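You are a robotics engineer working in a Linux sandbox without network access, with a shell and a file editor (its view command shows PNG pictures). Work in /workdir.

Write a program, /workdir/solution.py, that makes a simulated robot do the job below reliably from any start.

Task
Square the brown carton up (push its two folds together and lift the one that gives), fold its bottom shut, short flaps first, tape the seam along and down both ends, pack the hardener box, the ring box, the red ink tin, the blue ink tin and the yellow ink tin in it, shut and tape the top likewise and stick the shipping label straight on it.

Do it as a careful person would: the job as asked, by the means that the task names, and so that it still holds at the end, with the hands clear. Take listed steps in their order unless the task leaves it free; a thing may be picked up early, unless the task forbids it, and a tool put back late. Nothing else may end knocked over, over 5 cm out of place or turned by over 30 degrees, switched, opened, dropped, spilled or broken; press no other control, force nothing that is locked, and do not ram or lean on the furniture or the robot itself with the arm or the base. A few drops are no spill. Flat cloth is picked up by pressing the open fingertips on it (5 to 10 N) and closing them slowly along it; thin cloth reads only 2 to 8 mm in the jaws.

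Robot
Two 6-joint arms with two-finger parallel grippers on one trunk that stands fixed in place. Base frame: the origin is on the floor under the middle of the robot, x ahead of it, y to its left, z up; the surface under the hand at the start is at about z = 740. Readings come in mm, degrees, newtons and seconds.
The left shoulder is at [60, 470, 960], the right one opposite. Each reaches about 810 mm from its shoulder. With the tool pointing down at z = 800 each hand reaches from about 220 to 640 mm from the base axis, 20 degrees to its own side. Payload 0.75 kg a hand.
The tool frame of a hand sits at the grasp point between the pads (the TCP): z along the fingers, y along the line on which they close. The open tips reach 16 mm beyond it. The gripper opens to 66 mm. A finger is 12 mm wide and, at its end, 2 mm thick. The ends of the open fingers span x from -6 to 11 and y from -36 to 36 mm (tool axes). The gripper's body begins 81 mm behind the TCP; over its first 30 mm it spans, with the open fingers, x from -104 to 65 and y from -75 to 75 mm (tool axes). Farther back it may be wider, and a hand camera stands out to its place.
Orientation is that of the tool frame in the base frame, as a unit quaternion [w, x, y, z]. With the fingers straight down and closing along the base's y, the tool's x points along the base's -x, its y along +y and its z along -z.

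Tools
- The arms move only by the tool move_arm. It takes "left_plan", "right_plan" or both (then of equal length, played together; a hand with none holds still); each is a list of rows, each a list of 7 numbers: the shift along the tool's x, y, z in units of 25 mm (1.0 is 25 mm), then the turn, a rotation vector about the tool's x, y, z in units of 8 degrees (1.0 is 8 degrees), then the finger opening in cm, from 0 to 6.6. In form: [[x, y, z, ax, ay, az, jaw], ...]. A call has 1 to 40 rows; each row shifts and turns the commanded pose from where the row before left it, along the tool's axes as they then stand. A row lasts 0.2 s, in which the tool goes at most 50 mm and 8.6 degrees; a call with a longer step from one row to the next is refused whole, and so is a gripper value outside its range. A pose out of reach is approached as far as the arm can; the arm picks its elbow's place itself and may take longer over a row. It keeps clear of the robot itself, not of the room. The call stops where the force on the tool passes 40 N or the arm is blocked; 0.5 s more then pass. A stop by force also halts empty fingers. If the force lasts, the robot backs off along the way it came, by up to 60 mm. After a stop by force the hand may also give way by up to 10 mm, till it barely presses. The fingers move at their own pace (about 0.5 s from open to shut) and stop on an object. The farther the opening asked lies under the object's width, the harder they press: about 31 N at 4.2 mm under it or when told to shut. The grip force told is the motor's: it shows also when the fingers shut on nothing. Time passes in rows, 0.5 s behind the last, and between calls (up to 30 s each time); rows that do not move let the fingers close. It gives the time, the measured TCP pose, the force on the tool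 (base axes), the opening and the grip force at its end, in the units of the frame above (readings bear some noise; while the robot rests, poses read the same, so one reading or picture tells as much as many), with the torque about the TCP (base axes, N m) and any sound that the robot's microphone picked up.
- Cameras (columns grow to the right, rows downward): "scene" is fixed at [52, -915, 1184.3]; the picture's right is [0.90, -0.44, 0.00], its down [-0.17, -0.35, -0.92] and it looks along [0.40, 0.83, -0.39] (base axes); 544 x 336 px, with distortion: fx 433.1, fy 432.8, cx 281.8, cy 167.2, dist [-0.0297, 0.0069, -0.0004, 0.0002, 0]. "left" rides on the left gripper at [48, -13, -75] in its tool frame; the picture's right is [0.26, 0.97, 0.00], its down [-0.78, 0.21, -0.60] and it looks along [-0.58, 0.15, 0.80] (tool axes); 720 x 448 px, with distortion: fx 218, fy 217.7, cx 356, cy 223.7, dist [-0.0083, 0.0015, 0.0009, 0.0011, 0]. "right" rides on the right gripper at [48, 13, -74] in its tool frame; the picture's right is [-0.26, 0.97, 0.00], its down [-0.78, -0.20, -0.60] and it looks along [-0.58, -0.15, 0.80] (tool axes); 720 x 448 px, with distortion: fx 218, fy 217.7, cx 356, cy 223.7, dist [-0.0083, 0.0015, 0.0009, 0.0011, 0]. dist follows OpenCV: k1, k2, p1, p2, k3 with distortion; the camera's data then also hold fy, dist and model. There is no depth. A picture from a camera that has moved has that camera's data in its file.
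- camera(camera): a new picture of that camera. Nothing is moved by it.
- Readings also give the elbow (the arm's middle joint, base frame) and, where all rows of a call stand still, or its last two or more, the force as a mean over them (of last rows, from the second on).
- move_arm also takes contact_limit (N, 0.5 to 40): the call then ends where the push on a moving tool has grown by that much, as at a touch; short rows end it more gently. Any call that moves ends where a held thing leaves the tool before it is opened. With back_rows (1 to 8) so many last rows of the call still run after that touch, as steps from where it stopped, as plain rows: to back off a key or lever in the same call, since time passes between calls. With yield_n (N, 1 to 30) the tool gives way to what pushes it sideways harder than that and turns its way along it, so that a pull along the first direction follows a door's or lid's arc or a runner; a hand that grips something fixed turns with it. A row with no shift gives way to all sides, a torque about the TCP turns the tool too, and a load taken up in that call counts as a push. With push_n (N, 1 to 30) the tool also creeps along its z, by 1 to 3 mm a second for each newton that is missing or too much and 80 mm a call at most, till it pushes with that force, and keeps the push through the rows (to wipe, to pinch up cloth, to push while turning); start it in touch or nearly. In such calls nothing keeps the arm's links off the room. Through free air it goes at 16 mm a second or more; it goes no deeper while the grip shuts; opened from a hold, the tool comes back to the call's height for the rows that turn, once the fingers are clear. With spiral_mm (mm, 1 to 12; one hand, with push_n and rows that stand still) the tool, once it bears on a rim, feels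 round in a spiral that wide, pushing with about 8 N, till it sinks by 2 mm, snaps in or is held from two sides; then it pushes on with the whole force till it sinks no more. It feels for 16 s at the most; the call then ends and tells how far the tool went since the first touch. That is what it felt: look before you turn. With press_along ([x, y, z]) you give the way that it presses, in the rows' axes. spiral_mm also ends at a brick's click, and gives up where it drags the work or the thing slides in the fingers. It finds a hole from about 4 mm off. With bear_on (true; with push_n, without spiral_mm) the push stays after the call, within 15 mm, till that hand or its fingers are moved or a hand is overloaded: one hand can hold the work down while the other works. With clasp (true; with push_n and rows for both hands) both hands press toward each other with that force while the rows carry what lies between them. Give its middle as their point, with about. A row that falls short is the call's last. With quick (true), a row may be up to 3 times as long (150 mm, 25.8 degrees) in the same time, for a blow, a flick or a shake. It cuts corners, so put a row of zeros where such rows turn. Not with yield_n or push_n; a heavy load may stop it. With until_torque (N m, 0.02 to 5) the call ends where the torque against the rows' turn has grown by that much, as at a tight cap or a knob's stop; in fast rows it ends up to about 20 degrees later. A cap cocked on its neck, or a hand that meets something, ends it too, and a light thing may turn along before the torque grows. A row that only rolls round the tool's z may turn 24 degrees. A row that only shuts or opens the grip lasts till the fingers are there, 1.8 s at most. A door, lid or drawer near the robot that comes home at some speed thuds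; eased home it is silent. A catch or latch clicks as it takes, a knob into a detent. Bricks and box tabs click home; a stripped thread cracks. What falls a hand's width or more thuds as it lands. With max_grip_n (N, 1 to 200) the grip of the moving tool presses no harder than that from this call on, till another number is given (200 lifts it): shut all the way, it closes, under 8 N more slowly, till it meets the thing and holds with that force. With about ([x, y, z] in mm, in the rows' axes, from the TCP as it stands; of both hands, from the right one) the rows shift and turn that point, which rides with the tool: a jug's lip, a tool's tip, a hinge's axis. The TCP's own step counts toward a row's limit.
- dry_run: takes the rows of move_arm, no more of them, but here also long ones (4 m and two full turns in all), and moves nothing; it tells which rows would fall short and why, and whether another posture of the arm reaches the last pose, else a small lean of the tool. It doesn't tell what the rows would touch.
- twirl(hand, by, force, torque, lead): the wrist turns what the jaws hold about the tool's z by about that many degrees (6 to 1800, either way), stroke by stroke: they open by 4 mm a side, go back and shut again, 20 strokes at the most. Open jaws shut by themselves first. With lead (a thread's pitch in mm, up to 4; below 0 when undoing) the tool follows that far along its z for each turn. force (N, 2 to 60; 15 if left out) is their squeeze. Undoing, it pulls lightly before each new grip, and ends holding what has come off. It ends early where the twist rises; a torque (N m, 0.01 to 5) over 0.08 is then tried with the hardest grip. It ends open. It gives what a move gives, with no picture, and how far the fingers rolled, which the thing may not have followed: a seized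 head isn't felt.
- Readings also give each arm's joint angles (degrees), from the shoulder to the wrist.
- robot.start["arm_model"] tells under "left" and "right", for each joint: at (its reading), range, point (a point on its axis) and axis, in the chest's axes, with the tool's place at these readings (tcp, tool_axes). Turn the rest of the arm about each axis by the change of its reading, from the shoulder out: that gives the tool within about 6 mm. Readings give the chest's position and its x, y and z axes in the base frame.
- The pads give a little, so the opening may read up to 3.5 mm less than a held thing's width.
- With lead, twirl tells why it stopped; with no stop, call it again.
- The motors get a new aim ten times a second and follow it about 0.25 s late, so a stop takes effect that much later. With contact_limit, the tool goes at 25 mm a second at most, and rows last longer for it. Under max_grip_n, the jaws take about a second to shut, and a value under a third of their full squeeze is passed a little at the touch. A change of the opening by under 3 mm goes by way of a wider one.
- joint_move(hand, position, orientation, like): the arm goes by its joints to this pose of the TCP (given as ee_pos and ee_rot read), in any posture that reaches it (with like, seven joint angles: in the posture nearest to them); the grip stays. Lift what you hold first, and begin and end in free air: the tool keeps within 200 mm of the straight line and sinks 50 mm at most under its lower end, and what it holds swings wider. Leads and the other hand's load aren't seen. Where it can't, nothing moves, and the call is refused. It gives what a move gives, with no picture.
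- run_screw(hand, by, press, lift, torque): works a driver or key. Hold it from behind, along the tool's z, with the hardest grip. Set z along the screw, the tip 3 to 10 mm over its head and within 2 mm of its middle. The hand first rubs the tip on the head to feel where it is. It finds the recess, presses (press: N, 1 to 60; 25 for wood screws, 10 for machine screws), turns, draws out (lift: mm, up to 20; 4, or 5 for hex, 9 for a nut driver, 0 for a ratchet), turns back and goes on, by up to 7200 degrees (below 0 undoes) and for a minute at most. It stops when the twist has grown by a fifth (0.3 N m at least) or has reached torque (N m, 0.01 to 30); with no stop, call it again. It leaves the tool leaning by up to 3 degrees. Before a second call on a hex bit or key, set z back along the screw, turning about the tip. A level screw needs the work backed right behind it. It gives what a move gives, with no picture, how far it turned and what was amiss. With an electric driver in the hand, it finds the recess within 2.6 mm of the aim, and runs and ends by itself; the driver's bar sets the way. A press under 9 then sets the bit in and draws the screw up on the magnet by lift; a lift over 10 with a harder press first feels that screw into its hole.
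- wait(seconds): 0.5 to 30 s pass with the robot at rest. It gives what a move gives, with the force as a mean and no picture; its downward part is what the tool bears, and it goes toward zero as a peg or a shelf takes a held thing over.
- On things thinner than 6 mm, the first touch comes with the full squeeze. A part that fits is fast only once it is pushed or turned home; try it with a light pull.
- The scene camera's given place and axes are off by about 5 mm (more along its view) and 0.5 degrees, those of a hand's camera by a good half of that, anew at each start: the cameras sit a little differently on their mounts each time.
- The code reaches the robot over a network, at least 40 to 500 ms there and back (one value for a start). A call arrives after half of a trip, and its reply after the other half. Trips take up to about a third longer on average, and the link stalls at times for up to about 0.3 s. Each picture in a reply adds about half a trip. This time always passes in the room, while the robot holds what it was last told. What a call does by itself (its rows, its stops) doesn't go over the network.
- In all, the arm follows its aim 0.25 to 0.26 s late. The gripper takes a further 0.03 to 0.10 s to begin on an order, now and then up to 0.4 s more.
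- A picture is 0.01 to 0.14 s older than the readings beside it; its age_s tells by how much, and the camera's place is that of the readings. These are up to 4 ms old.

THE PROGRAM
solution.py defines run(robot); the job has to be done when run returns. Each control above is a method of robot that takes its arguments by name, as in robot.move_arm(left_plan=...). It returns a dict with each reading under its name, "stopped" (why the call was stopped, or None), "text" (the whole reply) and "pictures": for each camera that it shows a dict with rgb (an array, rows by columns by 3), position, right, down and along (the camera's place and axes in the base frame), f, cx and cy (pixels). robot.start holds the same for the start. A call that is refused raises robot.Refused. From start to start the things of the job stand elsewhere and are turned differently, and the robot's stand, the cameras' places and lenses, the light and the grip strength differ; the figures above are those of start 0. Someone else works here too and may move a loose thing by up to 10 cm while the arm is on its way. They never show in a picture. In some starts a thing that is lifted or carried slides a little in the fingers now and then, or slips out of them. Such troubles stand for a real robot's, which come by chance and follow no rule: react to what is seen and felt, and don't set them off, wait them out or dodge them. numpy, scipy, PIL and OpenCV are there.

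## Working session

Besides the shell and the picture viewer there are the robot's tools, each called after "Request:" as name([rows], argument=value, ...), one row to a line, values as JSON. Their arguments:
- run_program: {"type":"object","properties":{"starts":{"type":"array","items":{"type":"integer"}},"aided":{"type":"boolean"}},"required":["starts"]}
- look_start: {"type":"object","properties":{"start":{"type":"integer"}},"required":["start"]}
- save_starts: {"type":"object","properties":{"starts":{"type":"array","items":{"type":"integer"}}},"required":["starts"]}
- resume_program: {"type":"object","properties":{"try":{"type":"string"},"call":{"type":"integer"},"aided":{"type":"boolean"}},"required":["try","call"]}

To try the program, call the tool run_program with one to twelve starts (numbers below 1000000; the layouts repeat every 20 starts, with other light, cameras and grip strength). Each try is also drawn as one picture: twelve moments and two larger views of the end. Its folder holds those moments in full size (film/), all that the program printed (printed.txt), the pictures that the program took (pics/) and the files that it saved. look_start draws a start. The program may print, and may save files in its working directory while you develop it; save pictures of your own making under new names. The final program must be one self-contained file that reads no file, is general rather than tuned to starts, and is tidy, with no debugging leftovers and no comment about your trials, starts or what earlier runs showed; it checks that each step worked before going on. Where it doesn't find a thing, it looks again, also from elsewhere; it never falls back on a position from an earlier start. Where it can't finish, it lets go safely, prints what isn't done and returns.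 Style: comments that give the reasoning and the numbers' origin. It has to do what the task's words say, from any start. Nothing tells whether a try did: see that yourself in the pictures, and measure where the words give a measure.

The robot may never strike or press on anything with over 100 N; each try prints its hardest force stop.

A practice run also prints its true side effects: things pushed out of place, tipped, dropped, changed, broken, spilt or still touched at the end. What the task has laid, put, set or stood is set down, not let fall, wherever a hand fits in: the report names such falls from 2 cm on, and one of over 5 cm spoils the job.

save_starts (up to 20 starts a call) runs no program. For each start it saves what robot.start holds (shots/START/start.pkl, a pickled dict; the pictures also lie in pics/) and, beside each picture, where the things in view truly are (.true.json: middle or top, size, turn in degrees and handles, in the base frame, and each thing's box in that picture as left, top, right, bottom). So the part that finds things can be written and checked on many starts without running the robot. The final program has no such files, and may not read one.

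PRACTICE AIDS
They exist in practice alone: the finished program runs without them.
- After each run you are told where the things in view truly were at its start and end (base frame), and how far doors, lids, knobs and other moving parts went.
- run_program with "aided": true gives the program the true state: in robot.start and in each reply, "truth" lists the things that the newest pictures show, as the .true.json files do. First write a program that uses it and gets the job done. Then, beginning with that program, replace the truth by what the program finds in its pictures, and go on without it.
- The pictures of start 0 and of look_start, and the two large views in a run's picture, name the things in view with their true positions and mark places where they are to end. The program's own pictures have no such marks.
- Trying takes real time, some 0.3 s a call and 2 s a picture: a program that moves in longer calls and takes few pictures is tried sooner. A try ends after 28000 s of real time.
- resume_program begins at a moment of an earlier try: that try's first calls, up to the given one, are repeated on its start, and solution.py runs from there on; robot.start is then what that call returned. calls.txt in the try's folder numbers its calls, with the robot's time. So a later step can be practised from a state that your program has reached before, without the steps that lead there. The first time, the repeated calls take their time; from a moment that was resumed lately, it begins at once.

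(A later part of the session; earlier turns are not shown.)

```bash
cd /workdir && cat src/f_fit.py src/g_things.py src/dev.py
```

```text
# ----------------------------------------------------------------------------------------------
# Finding things: a model's outline is laid on the edges of its paint in several pictures.
# ----------------------------------------------------------------------------------------------

CUBE = np.array([(x, y, z) for x in (-1, 1) for y in (-1, 1) for z in (-1, 1)], float)


def corners(a_block):
    return a_block[0] @ (CUBE * a_block[1])


def drum(x, y, radius, heights):
    return np.array([(x + radius * cos(a), y + radius * sin(a), z) for z in heights for a in range(0, 360, 15)])


def hidden(eye, points, blocks):
    """Whether a block stands between the eye and each point."""
    behind = np.zeros(points.shape[:-1], bool)
    for pose, half in blocks:
        start = pose.inv() @ eye
        way = pose.inv() @ points - start + 1e-9
        a, b = (-half - start) / way, (half - start) / way
        enters, leaves = np.minimum(a, b).max(-1), np.maximum(a, b).min(-1)
        behind |= (enters < leaves) & (leaves > 0) & (enters < 0.99)
    return behind


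class Outline:
    """Points on the outline of some convex solids in a view, and the paint's edge near each,
    sought `reach` mm to both sides. `open` tells the points in sight, `found` those with an edge."""

    def __init__(self, view, solids, paint, reach, blocks=()):
        self.view = view
        vertices = np.vstack(solids)
        pixels = view.project(vertices)
        cover = np.zeros(view.free.shape, np.float32)
        rows, first = [np.zeros((0, 5))], 0
        for solid in solids:
            own = pixels[first:first + len(solid)]
            view.fill(cover, solid, 1)
            if own.min() > -9e3:
                hull = cv2.convexHull(np.float32(own), returnPoints=False)[:, 0]
                for i, j in zip(hull, np.roll(hull, -1)):
                    side = own[j] - own[i]
                    count = int(np.clip(np.linalg.norm(side) / 6, 1, 40))
                    outward = unit(vec(side[1], -side[0]) + 1e-9)
                    rows.append([(first + i, first + j, (k + 0.5) / count, *outward) for k in range(count)])
            first += len(solid)
        rows = np.vstack(rows + [np.zeros(5)])
        self.ends, self.share, self.normal = rows[:, :2].astype(int), rows[:, 2:3], rows[:, 3:]
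        points = self.points(vertices)
        at = view.project(points)
        self.open = (view.inside(at, 5) & (sample(cover, at + 2.5 * self.normal) < 0.3)
                     & (sample(cover, at - 1.5 * self.normal) > 0.5) & (sample(view.free, at) > 0.99)
                     & ~hidden(view.pose.p, points, blocks))
        self.mm = np.linalg.norm(points - view.pose.p, axis=1) / view.focal[0]      # per pixel
        offset, self.found = self.seek(at, view.paint(paint), np.clip(reach / self.mm, 3, 50))
        self.found &= self.open
        # The room's walls are as brown as the carton: beyond the table, an edge may not show.
        x, y, _ = view.at_height(at, TABLE).T
        beyond = (x < 300) | (x > 780) | (y > 400) | (points[:, 2] > view.pose.p[2])
        self.open &= self.found | ~beyond | (sample(view.paint(paint), at + 4 * self.normal) < 0.4)
        self.edge = at + offset[:, None] * self.normal
        if reach < 8:
            self.edge += self.sharpen()[:, None] * self.normal

    def points(self, vertices):
        return (1 - self.share) * vertices[self.ends[:, 0]] + self.share * vertices[self.ends[:, 1]]

    def seek(self, at, paint, reach):
        """Along each normal, where the paint drops most from one stretch to the next."""
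        span = 24 if reach.mean() < 8 else 12
        steps = np.arange(-30 - span, 30 + span) + 0.5
        line = at[:, None] + (steps * reach[:, None] / 30)[..., None] * self.normal[:, None]
        usable = self.view.inside(line) & (sample(self.view.free, line) > 0.99)

        def stretches(values):
            sums = np.cumsum(np.pad(values, ((0, 0), (1, 0))), axis=1)
            return (sums[:, span:] - sums[:, :-span]) / span

        means, sight = stretches(sample(paint, line)), stretches(usable)
        drop = (means[:, :-span] - means[:, span:]) * (sight[:, :-span] + sight[:, span:] > 1.99)
        best = np.argmax(drop - 0.2 * np.abs(np.linspace(-1, 1, 61)), axis=1)
        return (best - 30) * reach / 30, (drop[np.arange(len(at)), best] > 0.5) & (best % 60 > 0)

    def sharpen(self):
        """The last fraction of a pixel: where the colour is halfway from inside to outside."""
        steps = np.arange(-2.75, 3, 0.5)
        colours = sample(np.float32(self.view.rgb), self.edge[:, None] + steps[:, None] * self.normal[:, None])
        inner, outer = colours[:, :2].mean(1), colours[:, -2:].mean(1)
        change = inner - outer
        part = ((colours - outer[:, None]) * change[:, None]).sum(2) / ((change ** 2).sum(1)[:, None] + 1)
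        return np.clip(part, 0, 1).sum(1) * 0.5 - 3

    def misses(self, vertices):
        """Pixels from the model's outline to the edges found."""
        at = self.view.project(self.points(vertices)[self.found])
        return ((at - self.edge[self.found]) * self.normal[self.found]).sum(1)


def fit(parts, start, spread, blocks=(), reaches=(25, 15, 9, 5, 4)):
    """The numbers at which a model suits the views best, and the share of its outline in sight
    that then lies on an edge. parts(numbers) lists views, paint and solids for each of its parts;
    `spread` is how far each number may be expected to lie from `start`."""
    start, spread = np.array(start, float), np.array(spread, float)
    change = np.zeros(len(start))
    for reach in reaches:
        outlines = [[Outline(view, solids, paint, reach, blocks) for view in views]
                    for views, paint, solids in parts(start + change * spread)]
        scale = max(0.7, reach / 6)

        def misses(trial):
            shapes = [np.vstack(solids) for _, _, solids in parts(start + trial * spread)]
            return np.concatenate([o.misses(shape) for shape, group in zip(shapes, outlines) for o in group])

        def cost(trial):
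            # Stray edges count less and less. Neighbouring points err alike, hence the 0.4.
            m = misses(trial)
            return np.r_[0.4 * np.sign(m) * np.sqrt(np.log1p((m / scale) ** 2)), trial]

        change = least_squares(cost, change, method="lm", max_nfev=6 * (len(start) + 1),
                               xtol=1e-3, ftol=1e-3).x
    in_sight = sum(o.open.sum() for group in outlines for o in group)
    return start + change * spread, (np.abs(misses(change)) < 2).sum() / max(in_sight, 12)


def cover_best(views, paint, solids, start, spread):
    """A rough fit from far off: the numbers at which solids(numbers) cover most of the paint and
    least else. Each round scatters its trials like the best of the round before."""
    scale, chance = 0.25, np.random.default_rng(0)
    gains = [cv2.resize((2 * view.paint(paint) - 1) * view.free, None, fx=scale, fy=scale,
                        interpolation=cv2.INTER_AREA) for view in views]

    def gain(numbers):
        total, model = 0.0, solids(numbers)
        for view, worth in zip(views, gains):
            cover = np.zeros_like(worth)
            for solid in model:
                view.fill(cover, solid, 1, scale)
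            total += (cover * worth).sum()
        return total

    for _ in range(8):
        good = sorted(chance.normal(start, spread, (120, len(start))), key=gain)[-15:]
        start, spread = np.mean(good, 0), 1.2 * np.std(good, 0)
    return start


class Plan:
    """A paint as seen from above on a level plane: from -1 (absent in all views) to 1."""

    CELL = 3.0

    def __init__(self, views, paint, z, x=(130, 760), y=(-820, 520), blocks=()):
        xs, ys = np.meshgrid(np.arange(*x, self.CELL), np.arange(*y, self.CELL), indexing="ij")
        self.points = np.stack([xs, ys, np.full(xs.shape, z)], -1)
        votes, weights = np.zeros(xs.shape), np.full(xs.shape, 0.1)
        for view in views:
            pixels, ray = view.project(self.points), view.pose.p - self.points
            # Steep views count more: in them an error of height or of tilt shifts things least.
            weight = (view.inside(pixels) * sample(view.free, pixels) * ray[..., 2] ** 2 / (ray ** 2).sum(-1)
                      * ~hidden(view.pose.p, self.points, [STAND_BLOCK, *blocks]))
            votes += weight * (2 * sample(view.paint(paint), pixels) - 1)
            weights += weight
        self.image = np.float32(votes / weights)

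    def match(self, faces, yaws, rim=20):
        """x, y and yaw at which convex faces with a bare rim round them suit best, and how well."""
        half = int((max(np.linalg.norm(face[:, :2], axis=1).max() for face in faces) + rim) / self.CELL) + 1
        padded, best = np.pad(self.image, half), (None, -9)
        for yaw in yaws:
            inner = np.zeros((2 * half + 1,) * 2, np.float32)
            for face in faces:
                cells = (face @ rot_z(yaw).T)[:, 1::-1] / self.CELL + half
                cv2.fillConvexPoly(inner, cv2.convexHull(np.int32(np.round(cells))), 1)
            size = 2 * int(rim / self.CELL) + 1
            outer = cv2.dilate(inner, cv2.getStructuringElement(cv2.MORPH_ELLIPSE, (size, size))) - inner
            score = cv2.matchTemplate(padded, (inner / inner.sum() - outer / outer.sum()) / 2, cv2.TM_CCORR)
            if score.max() > best[1]:
                best = vec(*self.points[np.unravel_index(score.argmax(), score.shape)][:2], yaw), score.max()
        return best


# ----------------------------------------------------------------------------------------------
# The things on the table
# ----------------------------------------------------------------------------------------------

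def slab(x, y, z):
    return corners(block(Pose(), x, y, z))


def flat_solids():
    """The flat carton. Its frame sits on the table under the middle of the front wall, x from the
    left fold (-110) to the right one (270). The two end walls slope by 2 degrees. Its dark cut
    edges make it look 0.8 mm larger all round than it is."""
    solids, rim = [], 0.8 * CUBE * (1, 1, 0)
    for left, length, z, rise, hinge in ((-110, 220, 0, 0, LONG_HINGE), (50, 220, 8.8, 0, LONG_HINGE),
                                         (-110, 160, 3.5, 5.3, SHORT_HINGE), (110, 160, 0, 5.3, SHORT_HINGE)):
        frame = Pose((left, 0, z), rot_y(-atan2(rise, length)))
        solids += [frame @ (slab((0, length), (-hinge, hinge), (0, BOARD)) + rim),
                   frame @ (slab((BOARD, length - BOARD), (-hinge - FLAP, hinge + FLAP), (0, BOARD)) + rim)]
    return solids


FLAT = flat_solids()


class Thing:
    """A rigid thing. `looks` lists its paints, each with the solids that wear it; `body` lists
    the extents of the blocks that it fills, in the frame `lean`; `cue` is a stricter paint to
    search the table for. Its frame sits under it, on what it stands on."""

    def __init__(self, name, looks, body, yaws=(0,), cue=None, lean=Pose()):
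        self.name, self.looks, self.body, self.yaws, self.cue, self.lean = name, looks, body, yaws, cue, lean
        self.pose = None

    @property
    def blocks(self):
        return [block(self.pose @ self.lean, *extents) for extents in self.body]

    @property
    def place(self):
        return vec(*self.pose.p[:2], self.pose.yaw)

    @property
    def size(self):
        return np.ptp(np.array(self.body, float), axis=(0, 2))

    def fitted(self, views, pose, blocks=(), spread=(15, 15, 0, 0, 0, 10), **options):
        """Its pose near a given one, and how well that agrees with the views. `spread` is how far
        it may lie off along and about the base's axes."""
        spread = np.array(spread, float) * [1, 1, 1, 1, 1, len(self.yaws) > 1]
        free = spread > 0

        def placed(numbers):
            change = np.zeros(6)
            change[free] = numbers
            return pose.moved(change[:3]).turned(from_rotvec(change[3:]))

        numbers, agreement = fit(
            lambda numbers: [(views, paint, [placed(numbers) @ s for s in solids]) for paint, solids in self.looks],
            np.zeros(free.sum()), spread[free], [STAND_BLOCK, *blocks], **options)
        return placed(numbers), agreement

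    def sought(self, views, blocks=(), **area):
        """Its pose anywhere in an area of the table, and how well that agrees with the views."""
        paint, solids = self.looks[0]
        height = np.mean([solid[:, 2].max() if np.ptp(solid[:, 2]) < 50 else solid[:, 2].mean() for solid in solids])
        place, _ = Plan(views, self.cue or paint, TABLE + height, blocks=blocks, **area).match(solids, self.yaws, rim=12)
        return self.fitted(views, on_table(*place), blocks, reaches=(15, 9, 5, 4))


def flat_carton():
    return Thing("carton", [("card", FLAT)], [((-110, 270), (-130.5, 130.5), (0, 12.3))], range(-180, 0, 3))


def small_box(name, paint, length, width, height):
    extents = (-length / 2, length / 2), (-width / 2, width / 2), (0, height)
    return Thing(name, [(paint, [slab(*extents)])], [extents], range(-90, 90, 6))


def ink_tin(paint):
    """51 mm across and 40 high; its lid is coloured out to a radius of 22.5."""
    body = [((-x, x), (-y, y), (0, 40)) for x, y in ((25.5, 10), (19.5, 19.5), (10, 25.5))]
    return Thing(f"{paint} ink tin", [(paint, [drum(0, 0, 22.5, [40])])], body, cue={"blue": "bright blue"}.get(paint))


def tape_gun():
    """Lying on its side, with the roller over the origin and the handle toward -x."""
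    red = [drum(-105.5, 59, 35.5, [55]), slab((-292, -162), (23, 45), (14, 44))]
    body = [((-160, -51), (5, 113), (0, 58)), ((-292, -160), (23, 65), (0, 46)), ((-60, 12), (-12, 40), (0, 56))]
    return Thing("tape gun", [("red", red)], body, range(-180, 180, 5))


def label_feeder():
    """The origin lies under the label's middle; the label's free end points along -y."""
    deck = [slab((-59, -38), (-27, 79), (75, 75)), slab((38, 59), (-27, 79), (75, 75)), slab((-59, 59), (57, 79), (75, 75))]
    return Thing("label feeder", [("dark", deck), ("light", [slab((-38, 38), (-57, 57), (75, 75))])],
                 [((-60, 60), (-33, 85), (0, 75)), ((-38, 38), (-57, -33), (73, 77))], range(-180, 180, 5))


def leaflet():
    """A card that leans back by 28 degrees from the origin, known by its two lowest pictures."""
    face = Pose(R=rot_y(-62))
    pictures = [face @ slab((13, 80), (-148, -56), (0, 0)),
                face @ [(87, 115, 0), (67, 54, 0), (41, 54, 0), (14, 85, 0), (36, 146, 0), (62, 146, 0)]]
    return Thing("leaflet", [("taped card", pictures)], [((0, 305), (-210, 210), (-150, 5))], range(-30, 31, 4), lean=face)


import pickle as _pk, time as _tm
class Logged:
    """Development wrapper: logs every call."""
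    def __init__(self, robot, base=0):
        self._r=robot; self.start=robot.start; self.Refused=robot.Refused; self.n=base; self.log=[]; self.truth={}
        self._take(robot.start); self.last=robot.start; self.t0=_tm.time(); self.time=robot.start.get('time',0)
    def _take(self,r):
        if r.get('pictures'): self.fresh=r.get('truth',[])
        for t in r.get('truth',[]):
            self.truth[t['name']]=dict(t,n=self.n) if r.get('pictures') or t['name'] not in self.truth else self.truth[t['name']]
    def __getattr__(self,name):
        f=getattr(self._r,name)
        def call(**kw):
            self.n+=1
            r=f(**kw); self._take(r); self.last=r; self.time=r.get('time',self.time)
            e={k:v for k,v in r.items() if k!='pictures'}
            e['pictures']={}
            for c,p in r.get('pictures',{}).items():
                fn=f'c{self.n:03d}_{c}.png'
                if not MOCK: cv2.imwrite(fn,p['rgb'][:,:,::-1])
                e['pictures'][c]={**{k:v for k,v in p.items() if k!='rgb'},'file':fn}
            self.log.append(dict(n=self.n,call=name,kw=kw,reply=e,wall=_tm.time()-self.t0))
            for ln in r.get('text','').split('\n'):
                if 'out of reach' in ln: say(ln[:200])
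            if r.get('stopped'): say('stopped:',r['stopped'])
            if r.get('heard'): say('heard',r['heard'])
            return r
        return call
    def dump(self):
        _pk.dump(dict(start={k:v for k,v in self.start.items()},log=self.log),open('log.pkl','wb'))
np.set_printoptions(precision=1,suppress=True,linewidth=200)
DEV={}; MOCK=False; RESUME=None
def say(*a):
    r=DEV['rig'].robot; ln=' '.join([f'[{r.n} {r.time:.0f}s]',*[('%.2f'%x if isinstance(x,float) else str(x)) for x in a]])
    if MOCK: print(ln)
    else: open('dev.txt','a').write(ln+'\n')
def note(what,vals):
    say(' .',what,*[f'P{v.p.round()}z{v.R[:,2].round(2).tolist()}y{v.yaw:.0f}' if isinstance(v,Pose) else v.round() if isinstance(v,np.ndarray) and v.size>3 else v for v in vals if isinstance(v,(Pose,np.ndarray,float,int,str))])
def checkpoint(name):
    rig,bench=DEV['rig'],DEV['bench']; r=rig.robot
    if r.log and r.log[-1]['call']!='move_arm': rig.stay(rig.left)
    memo={}
    def enc(o):
        if isinstance(o,(View,Logged)): return None
        if isinstance(o,dict): return {k:enc(v) for k,v in o.items()}
        if isinstance(o,(list,tuple)): return type(o)(enc(v) for v in o)
        if type(o).__name__ in globals() and hasattr(o,'__dict__'):
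            if id(o) not in memo: memo[id(o)]=m={'__class__':type(o).__name__}; m.update(enc(o.__dict__))
            return memo[id(o)]
        return o
    _pk.dump(dict(n=r.n,truth=r.truth,dev=enc(DEV)),open(f'ck_{name}.pkl','wb'))
    say(f'CHECKPOINT {name} wall={_tm.time()-r.t0:.0f}')
def thaw(path):
    d=_pk.load(open('/workdir/runs/'+path,'rb')); memo={}
    def dec(o):
        if isinstance(o,dict) and '__class__' in o:
            if id(o) not in memo:
                memo[id(o)]=x=object.__new__(globals()[o['__class__']]); x.__dict__.update({k:dec(v) for k,v in o.items() if k!='__class__'})
            return memo[id(o)]
        if isinstance(o,dict): return {k:dec(v) for k,v in o.items()}
        if isinstance(o,(list,tuple)): return type(o)(dec(v) for v in o)
        return o
    return d,dec(d['dev'])
def gauge():
    T=DEV['rig'].robot.truth
    if 'brown carton back wall' in T:
        t=T['brown carton']; b=T['brown carton back wall']
        DEV['G']=DEV['bench'].carton.pose@Pose([1.3,0,0])@on_table(*t['centre'][:2],atan2(b['pivot'][1]-t['centre'][1],b['pivot'][0]-t['centre'][0])).inv()
def tell(tag='',cam=None):
    if MOCK: return
    rig=DEV['rig']; r=rig.robot
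    for c in (cam or '').split(): rig.look(c)
    T=r.truth; s=tag+':'
    for a in rig.arms.values(): s+=f' {a.side[0].upper()} err{a.pose.p-a.goal.p} F{a.force.round()} w{a.width:.0f}'
    def now(n):
        n='brown carton '+n
        return ('%.0f'%T[n]['now']+('' if r.n-T[n].get('n',0)<4 else '?')) if n in T else '-'
    if 'G' in DEV and 'brown carton left wall' in T:
        a,b=[DEV['G']@vec(*T[f'brown carton {k} wall']['centre']) for k in SIDES]
        s+=f" | C{((a+b)/2).round()} y{atan2(*(b-a)[1::-1]):.1f}"
        s+=' W '+now('left wall')+'/'+now('right wall')+' B '+' '.join(now(k+' bottom flap') for k in ('left','right','front','back'))+' T '+' '.join(now(k+' top flap') for k in ('left','right','front','back'))
    say(s)
def run(robot):
    if RESUME:
        d,dev=thaw(RESUME); DEV.update(dev); rig=DEV['rig']; rig.robot=Logged(robot,d['n']); rig.robot.truth={**d['truth'],**rig.robot.truth}
    else:
        DEV['rig']=rig=Rig(Logged(robot)); DEV['bench']=Bench(rig)
    b=DEV['bench']; fresh=Bench(rig)
    for t,f in zip([b.gun,b.feeder,b.leaflet,*b.items],[fresh.gun,fresh.feeder,fresh.leaflet,*fresh.items]): vars(t).update({k:v for k,v in vars(f).items() if k!='pose'})
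    for k,v in vars(fresh).items(): vars(b).setdefault(k,v)
    try: main(DEV['bench'])
    except Exception:
        import traceback; tb='\n'.join(l for l in traceback.format_exc().split('\n') if not l.startswith('    '))[-600:]; MOCK or print(tb); say(tb)
    finally: rig.robot.dump()
def gshow(tag,cams='scene'):
    tell(tag,cams)
    if MOCK: return
    rig=DEV['rig']; b=DEV['bench']; g=rig.robot.truth.get('red tape gun'); P=(rig.right.pose@b.gun_grip.inv()).moved(b.gun_shift)
    say('      roller',b.carton.pose.inv()@(P@ROLLER),'gun err',g and P.inv()@(DEV['G']@vec(*g['centre']))-vec(-141.5,47,29),[t for t in rig.robot.fresh if 'tape' in t['name'] and 'gun' not in t['name']] or '')
def ishow(item=None):
    if MOCK: return
    r=DEV['rig'].robot; b=DEV['bench']; T=r.truth
    if 'G' not in DEV: return
    a,c=[DEV['G']@vec(*T[f'brown carton {k} wall']['centre']) for k in SIDES]; C=Pose((a+c)/2,rot_z(wrap(atan2(*(c-a)[1::-1]),180)))
    seen={}
    for e in r.log[-3:]:
        for t in e['reply'].get('truth',[]) if e['reply']['pictures'] else []:
            if 'centre' not in t: continue
            p=C.inv()@(DEV['G']@vec(*t['centre']))
            if 'carton' not in t['name'] and abs(p[0])<130 and abs(p[1])<100: seen[tuple(p.round())]=f"{t['name'][:4]}{p.round()}t{t.get('tilt')}"
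    say('   true',*seen.values())
def lshow(tag,cams='left right scene'):
    tell(tag,cams)
    if MOCK: return
    rig=DEV['rig']; b=DEV['bench']; g=rig.robot.truth.get('shipping label'); p=DEV['G']@vec(*g['centre'])
    say('      label',rig.robot.n-g['n'],'in carton',b.carton.pose.inv()@p,'in tool',rig.left.pose.inv()@p,{k:v for k,v in g.items() if k not in('name','n','centre')})
def trace():
    import traceback; tb=traceback.format_exc(); say('TROUBLE line ',' '.join(re.findall(r'in (\w+)\n',tb)),tb.strip().split('\n')[-1])
NAMES='survey clear square stood short long taped upright flared packed short2 long2 taped2 label'.split()
def steps(bench,first='survey',last='label'):
    for k in range(NAMES.index(first),NAMES.index(last)+1):
        if not done(bench,STEPS[k][1]): print('NOT DONE',NAMES[k]); return
        if k==0: gauge()
        checkpoint(NAMES[k])
    print('done')
def cshow(tag,want=None,cam='scene'):
    """true pose of the carton against a wanted one"""
    if MOCK: return
    rig=DEV['rig']; rig.look(cam); T={t['name']:t for t in rig.robot.fresh}
    P={k[13:]:DEV['G']@vec(*t['centre']) for k,t in T.items() if k.startswith('brown carton') and 'centre' in t}
    s=tag
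    for a in rig.arms.values(): s+=f' {a.side[0].upper()} err{a.pose.p-a.goal.p} rot{rotvec(a.goal.R.T@a.pose.R).round()} F{a.force.round()}'
    for w in ('right','back','left','front'):
        if w+' top flap' in P and w+' bottom flap' in P:
            d=P[w+' bottom flap']-P[w+' top flap']; s+=f' axis el {atan2(d[2],np.hypot(*d[:2])):.0f}'; break
    if want: s+=f' (want {np.degrees(np.arcsin(want.pose.R[2,2])):.0f})'+''.join(f' {w[0]}{(want.pose.inv()@P[w+" wall"]).round()}' for w in ('left','right','back') if w+' wall' in P)
    say(s,'W',*[T[k]['now'] for k in ('brown carton right wall',) if k in T])
```

```bash
cd /workdir && cat tools/lib.py tools/tape.py tools/mock_extra.py tools/s.sh tools/d.sh; cat exp/all.py; ls runs | tail -12; df -h /workdir | tail -1
```

```text
import pickle,sys,glob,json,os
for _f in sorted(glob.glob('/workdir/src/[a-y]_*.py')): exec(compile(open(_f).read(),_f,'exec'))
np.set_printoptions(precision=1,suppress=True,linewidth=200)
def load(run):
    d=pickle.load(open(run+'/log.pkl','rb'))
    return d['start'],d['log']
def pic(run,e):
    (c,p),=e['reply']['pictures'].items()
    return c,dict(p,rgb=cv2.imread(run+'/'+p['file'])[:,:,::-1])
def aims(st,L):
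    """yield (entry, {side:(q,q_aim)}) for the move calls of a whole (not resumed) run"""
    A={s:forward(s,np.delete(st[s+'_joint angles'],2)) for s in SIDES}
    for e in L:
        if e['call']!='move_arm': continue
        r=e['reply'];o={}
        for s in SIDES:
            q=np.delete(r[s+'_joint angles'],2)
            for row in e['kw'].get(s+'_plan',[]): A[s]=A[s]@Pose(vec(*row[:3])*25,from_rotvec(vec(*row[3:6])*8))
            if r['stopped']: A[s]=forward(s,q)
            o[s]=(q,inverse(s,A[s],q))
        yield e,o
def survey_dir(s): return f'/workdir/runs/{40+s//10:03d}_start{s}'
def all_truth(st,L):
    T={}
    for r in [st]+[e['reply'] for e in L]:
        for t in r.get('truth',[]): T[(t['name'],tuple(t['centre'])) if t['name']=='ink tin' else t['name']]=t
    return T
class _Still:
    def __init__(self,st): self.start=st
def views_of(run,rig=None,want=None):
    st,L=load(run); rig=rig or Rig(_Still(st)); out=[]
    for a in rig.arms.values(): a.read(st)
    for e in L:
        if e['call']=='camera':
            if want is None or e['n'] in want:
                c,p=pic(run,e); v=View(rig,c,p); v.n=e['n']; v.truth=e['reply'].get('truth'); out.append(v)
        elif 'left_joint angles' in e['reply']:
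            for a in rig.arms.values(): a.read(e['reply']); a.jaw=a.width
    return rig,out,all_truth(st,L)
def grid(ims,cols):
    h=max(i.shape[0] for i in ims); w=max(i.shape[1] for i in ims); M=np.zeros((h*-(-len(ims)//cols),w*cols,3),np.uint8)
    for k,i in enumerate(ims): M[k//cols*h:k//cols*h+i.shape[0],k%cols*w:k%cols*w+i.shape[1]]=i if i.ndim==3 else i[...,None]
    return M
def show(ims,cols,sc=1,name='/workdir/tmp/m.png'):
    cv2.imwrite(name,cv2.resize(grid(ims,cols),None,fx=sc,fy=sc,interpolation=cv2.INTER_AREA)[:,:,::-1])
def calibrated(s):
    rig,V,T=views_of(survey_dir(s)); d=pickle.load(open(f'/workdir/tmp/cal{s}.pkl','rb')); rig.white=d['white']
    for k,a in rig.arms.items(): a.offsets,a.sag,b=d['cal'][k]; a.base=Pose(*b)
    for k,m in d['mounts'].items(): rig.mounts[k]=Pose(*m)
    for v in V: v.place()
    return rig,V,T,d['flat']
def drawn(v,parts,blocks=(),reach=4,crop=None,z=2):
    im=cv2.resize(v.rgb,None,fx=z,fy=z,interpolation=cv2.INTER_CUBIC); allp=[]
    for paint,solids in parts:
        o=Outline(v,solids,paint,reach,blocks); at=v.project(o.points(np.vstack(solids)))
        for a,e,op,f in zip(at,o.edge,o.open,o.found):
            if op: cv2.circle(im,tuple(np.int32(np.round((a+.5)*z-.5))),1,(0,255,0) if f and np.linalg.norm(a-e)<2 else (255,0,255),-1); allp.append(a)
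    if crop:
        c=np.mean(allp,0) if allp else vec(360,224); x=int(np.clip(c[0]-crop/2,0,v.width-crop)*z); y=int(np.clip(c[1]-crop/2,0,v.height-crop)*z)
        im=im[y:y+int(crop*z),x:x+int(crop*z)]
    return im
def state(path):
    g=globals(); src=open('/workdir/src/dev.py').read(); g['_pk']=pickle
    exec(src[src.index('def thaw'):src.index('def gauge')],g)
    return thaw(path)[1]
def seen(ck,run,want):
    D=state(ck); rig,V,T=views_of('/workdir/runs/'+run,D['rig'],want); return D,D['bench'],V
def unrolled(v,c):
    s,y=np.meshgrid(np.arange(-215,215.),np.arange(83,-84.,-1)); over=np.maximum(np.abs(s)-HALF_LENGTH,0)
    P=c.pose@np.stack([np.clip(s,-HALF_LENGTH,HALF_LENGTH),y,HALF_HEIGHT-over],-1); N=np.where(over[...,None]>0,np.sign(s)[...,None]*X,Z)@c.pose.R.T
    im=sample(v.rgb,v.project(P))*(((v.pose.p-P)*N).sum(-1)>0)[...,None]; im=np.uint8(255*(im/255)**0.7)
    im[83,::4]=im[59,::8]=im[107,::8]=255
    for k in (-164,-114,114,164): im[::4,215+k]=255
    return im
#!/usr/bin/env python3
"""tape.py runs... : unrolled tape views after each taping"""
exec(open('/workdir/tools/lib.py').read())
ims=[]
for run in sys.argv[1:]:
  for d in sorted(glob.glob(f'/workdir/runs/{run}*')):
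    name=os.path.basename(d); st,L=load(d)
    for ck in ('taped','taped2'):
        if not os.path.exists(f'{d}/ck_{ck}.pkl'): continue
        n=pickle.load(open(f'{d}/ck_{ck}.pkl','rb'))['n']; want=[e['n'] for e in L if e['call']=='camera' and e['n']<n][-3:-1]
        D,b,V=seen(f'{name}/ck_{ck}.pkl',name,want)
        for v in V:
            im=unrolled(v,b.carton)[35:132].copy(); cv2.putText(im,f'{name[9:]} {ck}',(2,10),0,.4,(255,255,255)); ims.append(im)
show(ims,2 if len(ims)<9 else 4,1 if len(ims)<9 else .85)
g['holds_gun']=lambda *a:True
class _V(View):
    free=np.zeros(3)
    def __init__(s): pass
Rig.look=lambda rig,c: rig.robot.camera(camera=c) and _V()
g['tape_shown']=lambda b:(bool(b.views_round(b.carton.pose.p,(25,75),52,350)),True)
_rep=Mock.reply; Mock.reply=lambda m:dict(_rep(m),heard='rip rip')
_say=g['say']; g['say']=lambda *a: a[0]=='heard' or _say(*a)
def _look(rig,c):
    rig.robot.camera(camera=c); v=_V(); v.tool=rig.arms[c].pose if c in rig.arms else None; return v
Rig.look=_look
g['STEPS'][0]=('survey',survey)
#!/bin/bash
# s.sh run : checkpoints and troubles
for d in /workdir/runs/$1*; do echo "== $(basename $d)"; grep -E 'CHECKPOINT|TROUBLE|stopped|Traceback|Error|thud|line [0-9]' $d/dev.txt | grep -v 'left the tool' | sed -E 's/^\[([0-9]+) [0-9]+s\] CHECKPOINT (\w+) .*/\2:\1/; s/<run_path>.//' | cut -c1-200 | tr '\n' ' '; echo; done; date +%T
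#!/bin/bash
# d.sh run [from-pattern] : compact dev log
for d in /workdir/runs/$1*; do echo "== $d"; awk -v p="${2:-.}" '$0~p{f=1} f' $d/dev.txt | grep -v '\. look\|\. work\|\. take \|\. put the' | sed 's/  */ /g; s/\[ /[/g; s/\. / /g; s/\.\]/]/g; s/ \]/]/g' | cut -c1-${3:-175}; done

def main(bench): steps(bench)
057_start14
058_start14
059_start14
060_start20
060_start21
061_start20
062_start20
063_start20
064_start21
064_start22
064_start23
064_start24
/dev/vda        252G  3.8G   78G   5% /
```

```bash
cd /workdir && cat src/i_items.py src/l_flaps.py
```

```text
# ----------------------------------------------------------------------------------------------
# Picking and placing the five items, which all stand on the left arm's side
# ----------------------------------------------------------------------------------------------

PAD = vec(2, 0, 8)      # the point between the fingers that is brought to an item's middle
RELEASE = 8             # how much wider than an item the jaws open to let it go
ASIDE = 200             # left of this y an item is out of the carton's way


def item_grasp(item, lean, spin):
    """The tool in an item's frame: across its width, near its top, leaning along its length."""
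    return touching((item.size[2] - 9) * Z, attitude(lean, spin, spin), PAD)


def lean_of(grasp):
    return atan2(-grasp.R[2, 0], -grasp.R[2, 2])


def item_balls(item, grasp):
    length, width, height = item.size
    r = min(width, height) / 2
    middles = [(x, y, height / 2) for x in np.linspace(r - length / 2, length / 2 - r, 4) for y in (r - width / 2, width / 2 - r)]
    return np.column_stack([grasp.inv() @ middles, np.full(len(middles), r + 1)])


def holds(arm, item):
    return abs(arm.width - item.size[1] + 1.5) < 5


def grasps(bench, item, leans):
    """Ways to take an item off the table: room, the tool in the item's frame, joint angles above."""
    arm, blocks, options = bench.rig.left, bench.blocks(item), []
    for lean, spin in product(leans, range(0, 360, 30 if item in bench.tins else 180)):
        grasp = item_grasp(item, lean, spin)
        room, q = ease(arm, [(item.pose @ grasp).moved(h * Z) for h in (80, 40, 0)], blocks)
        options.append((min(room, 15) - abs(lean) / 20 - np.abs(q - arm.q).max() / 100, grasp, q))
    return options


def slide_out(bench, item):
    """Draw an item that the jaws can't get round into the open, with the fingertips on its top."""
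    rig, arm, blocks, options = bench.rig, bench.rig.left, bench.blocks(item), []
    for azimuth, spin in product(range(0, 360, 30), range(0, 360, 90)):
        start = touching(item.pose.p + item.size[2] * Z + 10 * heading(azimuth), attitude(25, azimuth, azimuth + spin))
        shift = 45 * heading(azimuth)
        room, q = ease(arm, [start.ahead(-80), start, start.moved(shift)], blocks, 0)
        gap = gap_of_blocks([(pose.moved(shift), half) for pose, half in item.blocks], blocks)
        options.append((min(room, gap / 2), start, shift, q))
    start, shift, q = best(options, f"slide the {item.name} out")
    arm.jaw = 0
    travel(rig, bench.blocks(), left=q)
    rig.move(left=[start.ahead(-5), Press(start, -4 * Z), Press(start.moved(1.2 * shift), -4 * Z),
                   start.moved(shift).ahead(-60)], step=8)
    item.pose, arm.jaw = item.pose.moved(shift), OPEN


def pick(bench, item, leans):
    """Lift an item off the table. Its frame is turned, as its symmetry allows, so that the jaws
    close along its y."""
    rig, arm = bench.rig, bench.rig.left
    for _ in range(7):
        room, grasp, q = roomiest(grasps(bench, item, leans))
        note(f"take {item.name}", (room,))
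        if room < -1:
            slide_out(bench, item)
            continue
        arm.jaw = OPEN
        travel(rig, bench.blocks(), left=q)
        if not bench.stayed(item, [rig.look("left")]):
            continue
        rig.move(left=(item.pose @ grasp).moved(32 * Z), step=20)
        rig.settle(arm)
        rig.move(left=item.pose @ grasp, step=10)
        rig.settle(arm)
        if np.linalg.norm(arm.pose.p - (item.pose @ grasp).p) < 6:
            rig.grip(arm, 0, max_grip_n=20)
        if holds(arm, item):
            # The jaws centre the item between them; the other two ways it stays where it stood.
            grasp = grasp @ Pose(((item.pose @ grasp).inv() @ arm.pose).p * (1, 0, 1))
            rig.move(left=arm.goal.moved(65 * Z), step=15)
            if holds(arm, item):
                arm.held, spin = item_balls(item, grasp), Pose(R=rot_z(grasp.yaw))
                item.pose, bench.in_hand, bench.item_grasp = item.pose @ spin, item, spin.inv() @ grasp
                return
        rig.grip(arm, OPEN)
        rig.move(left=q)
    raise Trouble(f"the {item.name} could not be picked up")


def sight_held(bench, view):
    """Take the grasp as the hand's camera shows it: the item may have slid or swung between the pads."""
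    arm, item, grasp = bench.rig.left, bench.in_hand, bench.item_grasp

    def seen(numbers):
        return (Pose(numbers[:3] + PAD, rot_y(numbers[3])) @ Pose(-PAD) @ grasp.inv()).inv()

    paint, solids = item.looks[0]
    numbers, agreement = fit(lambda numbers: [([view], paint, [view.tool @ seen(numbers).inv() @ solid for solid in solids])],
                             np.zeros(4), [6, 1, 5, 5], reaches=(12, 8, 5, 3, 2))
    note("held", (agreement, numbers[:3], numbers[3]))
    grasp = seen(numbers) if agreement > 0.4 else grasp
    item.pose, arm.held, bench.item_grasp = view.tool @ grasp.inv(), item_balls(item, grasp), grasp


def set_down(bench, pose, rise, sideways=np.zeros(3)):
    """Lower the held item from right above a pose, or from a little to its side, let go and draw
    the fingers up. False, with the item still in hand, if something is in the way."""
    rig, arm, item, down = bench.rig, bench.rig.left, bench.in_hand, pose @ bench.item_grasp
    rig.move(left=down.moved(sideways + 52 * Z), step=15)
    rig.settle(arm, within=1.2)
    rig.move(left=[down.moved(sideways + 8 * Z), down.moved(7 * Z)], step=7)
    if arm.force[2] > 5 and arm.pose.p[2] > arm.goal.p[2] + 6:
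        rig.move(left=down.moved(rise * Z), step=15)
        return False
    rig.move(left=Press(down, -Z), step=4)
    item.pose, arm.held, bench.in_hand = pose, None, None
    rig.grip(arm, item.size[1] + RELEASE)
    rig.move(left=arm.pose.moved(30 * Z), step=8)
    rig.move(left=down.moved(rise * Z), step=25)
    return True


def lost(bench):
    """After a carry: whether the item has slipped out. If so, it is looked for."""
    arm, item = bench.rig.left, bench.in_hand
    if holds(arm, item):
        return False
    item.pose, arm.held, bench.in_hand = on_table(*arm.pose.p[:2], 0), None, None
    bench.rig.grip(arm, OPEN)
    bench.rig.move(left=arm.pose.moved(30 * Z))
    bench.find(item)
    return True


def free_spot(bench):
    """A place out of the way, in easy reach, with room for the fingers all round the held item.
    Gives the item's pose there and the joint angles above it."""
    arm, item, grasp, blocks, spots, options = bench.rig.left, bench.in_hand, bench.item_grasp, bench.blocks(), [], []
    for x, y, turn in product(range(220, 600, 15), range(ASIDE + 20, 500, 15), (0, 50, -50)):
        pose = on_table(x, y, item.pose.yaw + turn)
        reach = np.linalg.norm((pose.p - SHOULDER["left"])[:2])
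        balls = item_balls(item, pose.inv())
        if 270 < reach < 520 and min(bench.inset(ball[:3]) - ball[3] for ball in balls) > 30:
            gap = gap_to_blocks(balls, blocks)
            spots.append((min(gap, 45) - np.linalg.norm(pose.p - item.pose.p) / 50 - abs(turn) / 60, pose))
    for worth, pose in sorted(spots, key=lambda spot: -spot[0])[:100]:
        room, q = ease(arm, [(pose @ grasp).moved(h * Z) for h in (65, 30, 0)], blocks, near=arm.q)
        options.append((min(room, 15) + worth / 3 - np.abs(q - arm.q).max() / 100, pose, q))
    return best(options, f"put the {item.name} aside", 5)


def put_aside(bench):
    rig, item = bench.rig, bench.in_hand
    for _ in range(3):
        spot, q = free_spot(bench)
        travel(rig, bench.blocks(), left=q)
        if lost(bench):
            return
        sight_held(bench, rig.look("left"))
        if set_down(bench, spot, 70):
            return
        for other in bench.items:
            if other not in (item, *bench.packed):
                bench.find(other)
    raise Trouble(f"the {item.name} could not be set down")


def clear_space(bench):
    """Put the items that stand where the carton is to be worked on farther to the left."""
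    for _ in range(2 * len(bench.items)):
        near = [item for item in bench.items if item.pose.p[1] < ASIDE]
        if not near:
            return
        leans = (0, 15, -15, 30, -30)
        item = max(near, key=lambda item: roomiest(grasps(bench, item, leans))[0])
        pick(bench, item, leans)
        put_aside(bench)
    raise Trouble("the items could not be put aside")


# ----------------------------------------------------------------------------------------------
# Folding the flaps of the end that is up
# ----------------------------------------------------------------------------------------------

PINCH_DEPTH = 32.0


def footing(bench, carton):
    """How far a standing carton is from all else; a corner may jut 50 mm over the table's edge."""
    feet = [carton.pose @ vec(x * HALF_LENGTH, y * HALF_WIDTH, 0) for x in (-1, 1) for y in (-1, 1)]
    return min(gap_of_blocks(carton.blocks, [STAND_BLOCK, *bench.blocks(bench.carton)]), min(map(bench.inset, feet)) + 50)


def astride(carton, k, lean, x, z):
    """The jaws across an end wall, their middle x outside its crease and their tips z above it.
    The hand leans along the wall, which lifts its camera over the long flaps."""
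    azimuth = 90 * np.sign(lean)
    return carton.wall(k) @ touching(vec(x, 0, SHORT_HINGE + z) - 8 * heading(azimuth), attitude(abs(lean), azimuth, azimuth))


def pinch_plan(bench, stages):
    """The room to pinch both end walls and take the carton through stages, and for each hand
    its lean and its joint angles at the start."""
    blocks, plan = bench.blocks(bench.carton), {}
    for side, k in END_OF.items():
        options = []
        for lean in (14, 22, 30, -14, -22, -30):
            poses = [astride(stages[0], k, lean, 62, 55), astride(stages[0], k, lean, -20, 20),
                     *(astride(stage, k, lean, -20, -PINCH_DEPTH) for stage in stages), astride(stages[-1], k, lean, -20, 35)]
            room, q = ease(bench.rig.arms[side], poses, blocks)
            options.append((min(room, 22) - abs(lean) / 8, lean, q))
        plan[side] = roomiest(options)
    return min(choice[0] for choice in plan.values()), {side: choice[1:] for side, choice in plan.items()}


def fold_short_flaps(bench, place):
    """A flap keeps only about 55 % of a bend. So each is folded in with the inner finger and then
    pinched against its wall, to 165 degrees, after which it rests shut. While they have hold of
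    the walls, the hands slide the carton to a place. Gives whether both pinches were felt."""
    rig, carton = bench.rig, bench.carton.but(shear=bench.carton.shear / 2)
    stages = [carton.but(shear=0.0).at(*(carton.place + part * (place - carton.place))) for part in np.linspace(0, 1, 4)]
    plan, = best([pinch_plan(bench, stages)], "fold the short flaps", -6)

    def go(spots, push=0.0, **options):
        rig.move(**{side: [Press(astride(stage, END_OF[side], lean, x, z), -push * Z) for stage, x, z in spots]
                    for side, (lean, _) in plan.items()}, **options)

    rig.left.jaw = rig.right.jaw = OPEN
    travel(rig, bench.blocks(), **{side: q - rig.arms[side].error(q) for side, (_, q) in plan.items()})
    if not bench.carton_stayed():
        return False
    go([(carton, 55, 55)])
    rig.settle(rig.left, rig.right)
    go([(carton, 35 - 55 * sin(a - 4), 55 * cos(a - 4)) for a in range(0, 91, 15)] + [(stages[0], -24, -PINCH_DEPTH)], step=9)
    tell("in")
    for opening in (45, 28, 14, 14):        # wall and flap form a wedge that would squeeze the hands up
        rig.left.jaw = rig.right.jaw = opening
        go([(stages[0], 3 - opening / 2, -PINCH_DEPTH)], 2.0, step=4, max_grip_n=15)
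    tell("pinched")
    pinched = all(8 < arm.width < 28 for arm in rig.arms.values())
    go([(stage, -3, 2 - PINCH_DEPTH) for stage in stages[1:]], 2.0, step=8, turn=3)
    tell("carried")
    rig.left.jaw = rig.right.jaw = OPEN
    go([(stages[-1], -20, 4 - PINCH_DEPTH), (stages[-1], -20, 35)], step=7, max_grip_n=200)
    bench.carton = stages[-1].but(upper=[90, 90, *carton.upper[2:]])
    bench.sight_standing((15, 15, 5, 5))
    return pinched


def on_long_flap(carton, k, angle, way, R):
    """The shut fingertips on a long flap, to bend it in (way 1) or out (-1), which takes 0.27 N m."""
    flap, radius = carton.flap(k, angle), 66 - abs(angle) / 9
    push = way * 270 / radius * (way * (angle - carton.upper[k]) > 5)
    return Press(touching(flap @ vec(4 * way, 0, radius), R), -push * flap.R[:, 0])


def long_flap_plan(bench, carton, angle):
    """The room to bend both long flaps to an angle, and for each hand its attitude and first joint angles."""
    blocks, plan, others, way = bench.blocks(bench.carton), {}, None, np.sign(angle)
    for side, k in FLANK_OF.items():
        arm, outward, options = bench.rig.arms[side], carton.wall(k).yaw, []
        for lean, swerve, spin in product((35, 50) if way > 0 else (12, 24), (0, -30, 30, -55, 55), (180, 135, 225, 0)):
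            R = attitude(lean, outward + swerve, outward + swerve + spin)
            poses = [on_long_flap(carton, k, there, way, R) for there in (carton.upper[k] - 24 * way, angle / 2, angle)]
            room, q = ease(arm, poses, blocks, 0, others=others)
            room = min(room, gap_to_blocks(arm_balls(side, q, 0), carton.blocks) + 8)
            options.append((min(room, 18) - abs(swerve) / 30 - abs(spin - 180) / 90, R, q, poses[-1 if way > 0 else 0]))
        *plan[side], inmost = roomiest(options)
        others = arm_balls(side, inverse(side, inmost, plan[side][2]), 0)
    return min(choice[0] for choice in plan.values()), {side: choice[1:] for side, choice in plan.items()}


def bend_long_flaps(bench, angle):
    """Both at once, so that the two pushes cancel. They spring back nearly halfway."""
    rig, carton, way = bench.rig, bench.carton, np.sign(angle)
    plan, = best([long_flap_plan(bench, carton, angle)], "bend the long flaps", -6)

    def goals(angles):
        return {side: [on_long_flap(carton, FLANK_OF[side], there, way, R) for there in angles(carton.upper[FLANK_OF[side]])]
                for side, (R, _) in plan.items()}

    for arm in rig.arms.values():
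        rig.grip(arm, 0)
    travel(rig, bench.blocks(), **{side: q - rig.arms[side].error(q) for side, (_, q) in plan.items()})
    if not bench.carton_stayed():
        return
    rig.settle(rig.left, rig.right)
    rig.work(**goals(lambda now: np.linspace(now - 2 * way, angle, abs(angle) // 11 + 1)))
    tell("bent")
    rig.move(step=10, **{side: [back.moved(0), off.moved(20 * Z)]
                         for side, (back, off) in goals(lambda now: (angle - 29 * way, angle - 64 * way)).items()})
    bench.carton = carton.but(upper=[*carton.upper[:2], *[0.66 * angle - 10 * way] * 2])
    bench.sight_standing((1, 1, 15, 15))
```

```bash
cd /workdir && python3 tools/tape.py 064 063 && grep -h "seam" runs/06[34]*/dev.txt | cut -c1-200
```

```text
[294 474s]  . seam 1.00
[616 996s]  . seam 1.00
[280 454s]  . seam 1.00 1.00 1.00 [6. 6. 6. 6. 6. 6. 6. 5. 6. 5. 5. 4. 4. 3. 3. 3. 3. 4. 4. 4. 4. 4.]
[351 575s]  . seam 1.00 1.00 1.00 [6. 5. 5. 6. 6. 6. 5. 5. 5. 5. 4. 4. 3. 4. 4. 3. 3. 4. 4. 4. 3. 3.]
[421 695s]  . seam 1.00 1.00 1.00 [5. 5. 6. 5. 6. 5. 6. 6. 5. 5. 4. 4. 4. 4. 4. 4. 4. 4. 4. 4. 4. 4.]
[421 695s] TROUBLE line  done tape_end <run_path>.Trouble: the tape does not hold the seam
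[496 819s]  . seam 1.00 1.00 1.00 [6. 6. 6. 6. 6. 6. 6. 6. 6. 6. 5. 5. 4. 4. 3. 4. 4. 4. 4. 4. 4. 4.]
[569 943s]  . seam 1.00 1.00 1.00 [6. 5. 6. 5. 6. 5. 5. 6. 5. 6. 5. 5. 4. 4. 4. 4. 4. 4. 4. 4. 4. 4.]
[639 1062s]  . seam 1.00 1.00 1.00 [6. 6. 6. 6. 6. 6. 5. 6. 6. 6. 5. 5. 4. 4. 4. 4. 4. 4. 4. 4. 4. 4.]
[639 1062s] TROUBLE line  done tape_end <run_path>.Trouble: the tape does not hold the seam
[716 1188s]  . seam 1.00 1.00 1.00 [6. 6. 5. 5. 6. 6. 6. 6. 6. 5. 5. 4. 4. 4. 3. 4. 4. 4. 4. 4. 4. 4.]
[789 1310s]  . seam 1.00 1.00 1.00 [7. 6. 6. 6. 5. 6. 6. 6. 6. 6. 5. 4. 4. 4. 3. 3. 3. 4. 4. 4. 4. 4.]
[1082 1809s]  . seam 1.00 1.00 1.00 [4. 5. 5. 5. 5. 6. 6. 6. 6. 6. 6. 5. 5. 5. 5. 5. 5. 5. 5. 5. 5. 5.]
[277 505s]  . seam 1.00 1.00 0.09 [6. 6. 6. 6. 6. 6. 6. 6. 6. 6. 7. 3. 2. 1. 1. 1. 1. 1. 1. 1. 1. 1.]
[349 642s]  . seam 1.00 1.00 0.09 [6. 7. 7. 6. 6. 6. 6. 6. 6. 6. 7. 3. 2. 1. 1. 1. 1. 1. 1. 1. 1. 1.]
[635 1184s]  . seam 0.55 1.00 0.09 [1. 1. 1. 2. 2. 3. 4. 4. 4. 4. 5. 3. 2. 1. 0. 0. 0. 0. 1. 1. 0. 0.]
[710 1322s]  . seam 0.55 1.00 0.09 [1. 1. 1. 2. 2. 3. 3. 4. 4. 4. 5. 3. 2. 1. 0. 0. 0. 0. 0. 0. 0. 0.]
[287 550s]  . seam 1.00 1.00 0.18 [5. 5. 6. 5. 5. 4. 4. 4. 4. 4. 3. 4. 3. 2. 1. 0. 0. 0. 0. 0. 0. 0.]
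[359 691s]  . seam 1.00 1.00 0.09 [5. 5. 5. 5. 5. 4. 5. 4. 4. 4. 4. 3. 2. 1. 0. 0. 0. 0. 0. 0. 0. 0.]
[650 1270s]  . seam 1.00 0.98 0.00 [3. 3. 4. 4. 4. 4. 4. 4. 4. 4. 4. 1. 0. 0. 0. 0. 0. 0. 0. 0. 0. 0.]
[268 467s]  . seam 1.00 1.00 1.00 [6. 6. 6. 6. 7. 6. 7. 7. 7. 6. 6. 6. 5. 5. 5. 5. 4. 4. 4. 4. 4. 4.]
[569 987s]  . seam 0.55 1.00 0.18 [0. 0. 2. 2. 2. 3. 5. 4. 6. 5. 5. 4. 3. 2. 2. 2. 2. 2. 2. 2. 2. 2.]
[640 1111s]  . seam 0.64 1.00 0.27 [0. 0. 0. 1. 3. 3. 3. 3. 5. 4. 5. 4. 3. 3. 2. 2. 2. 2. 2. 2. 2. 2.]
```

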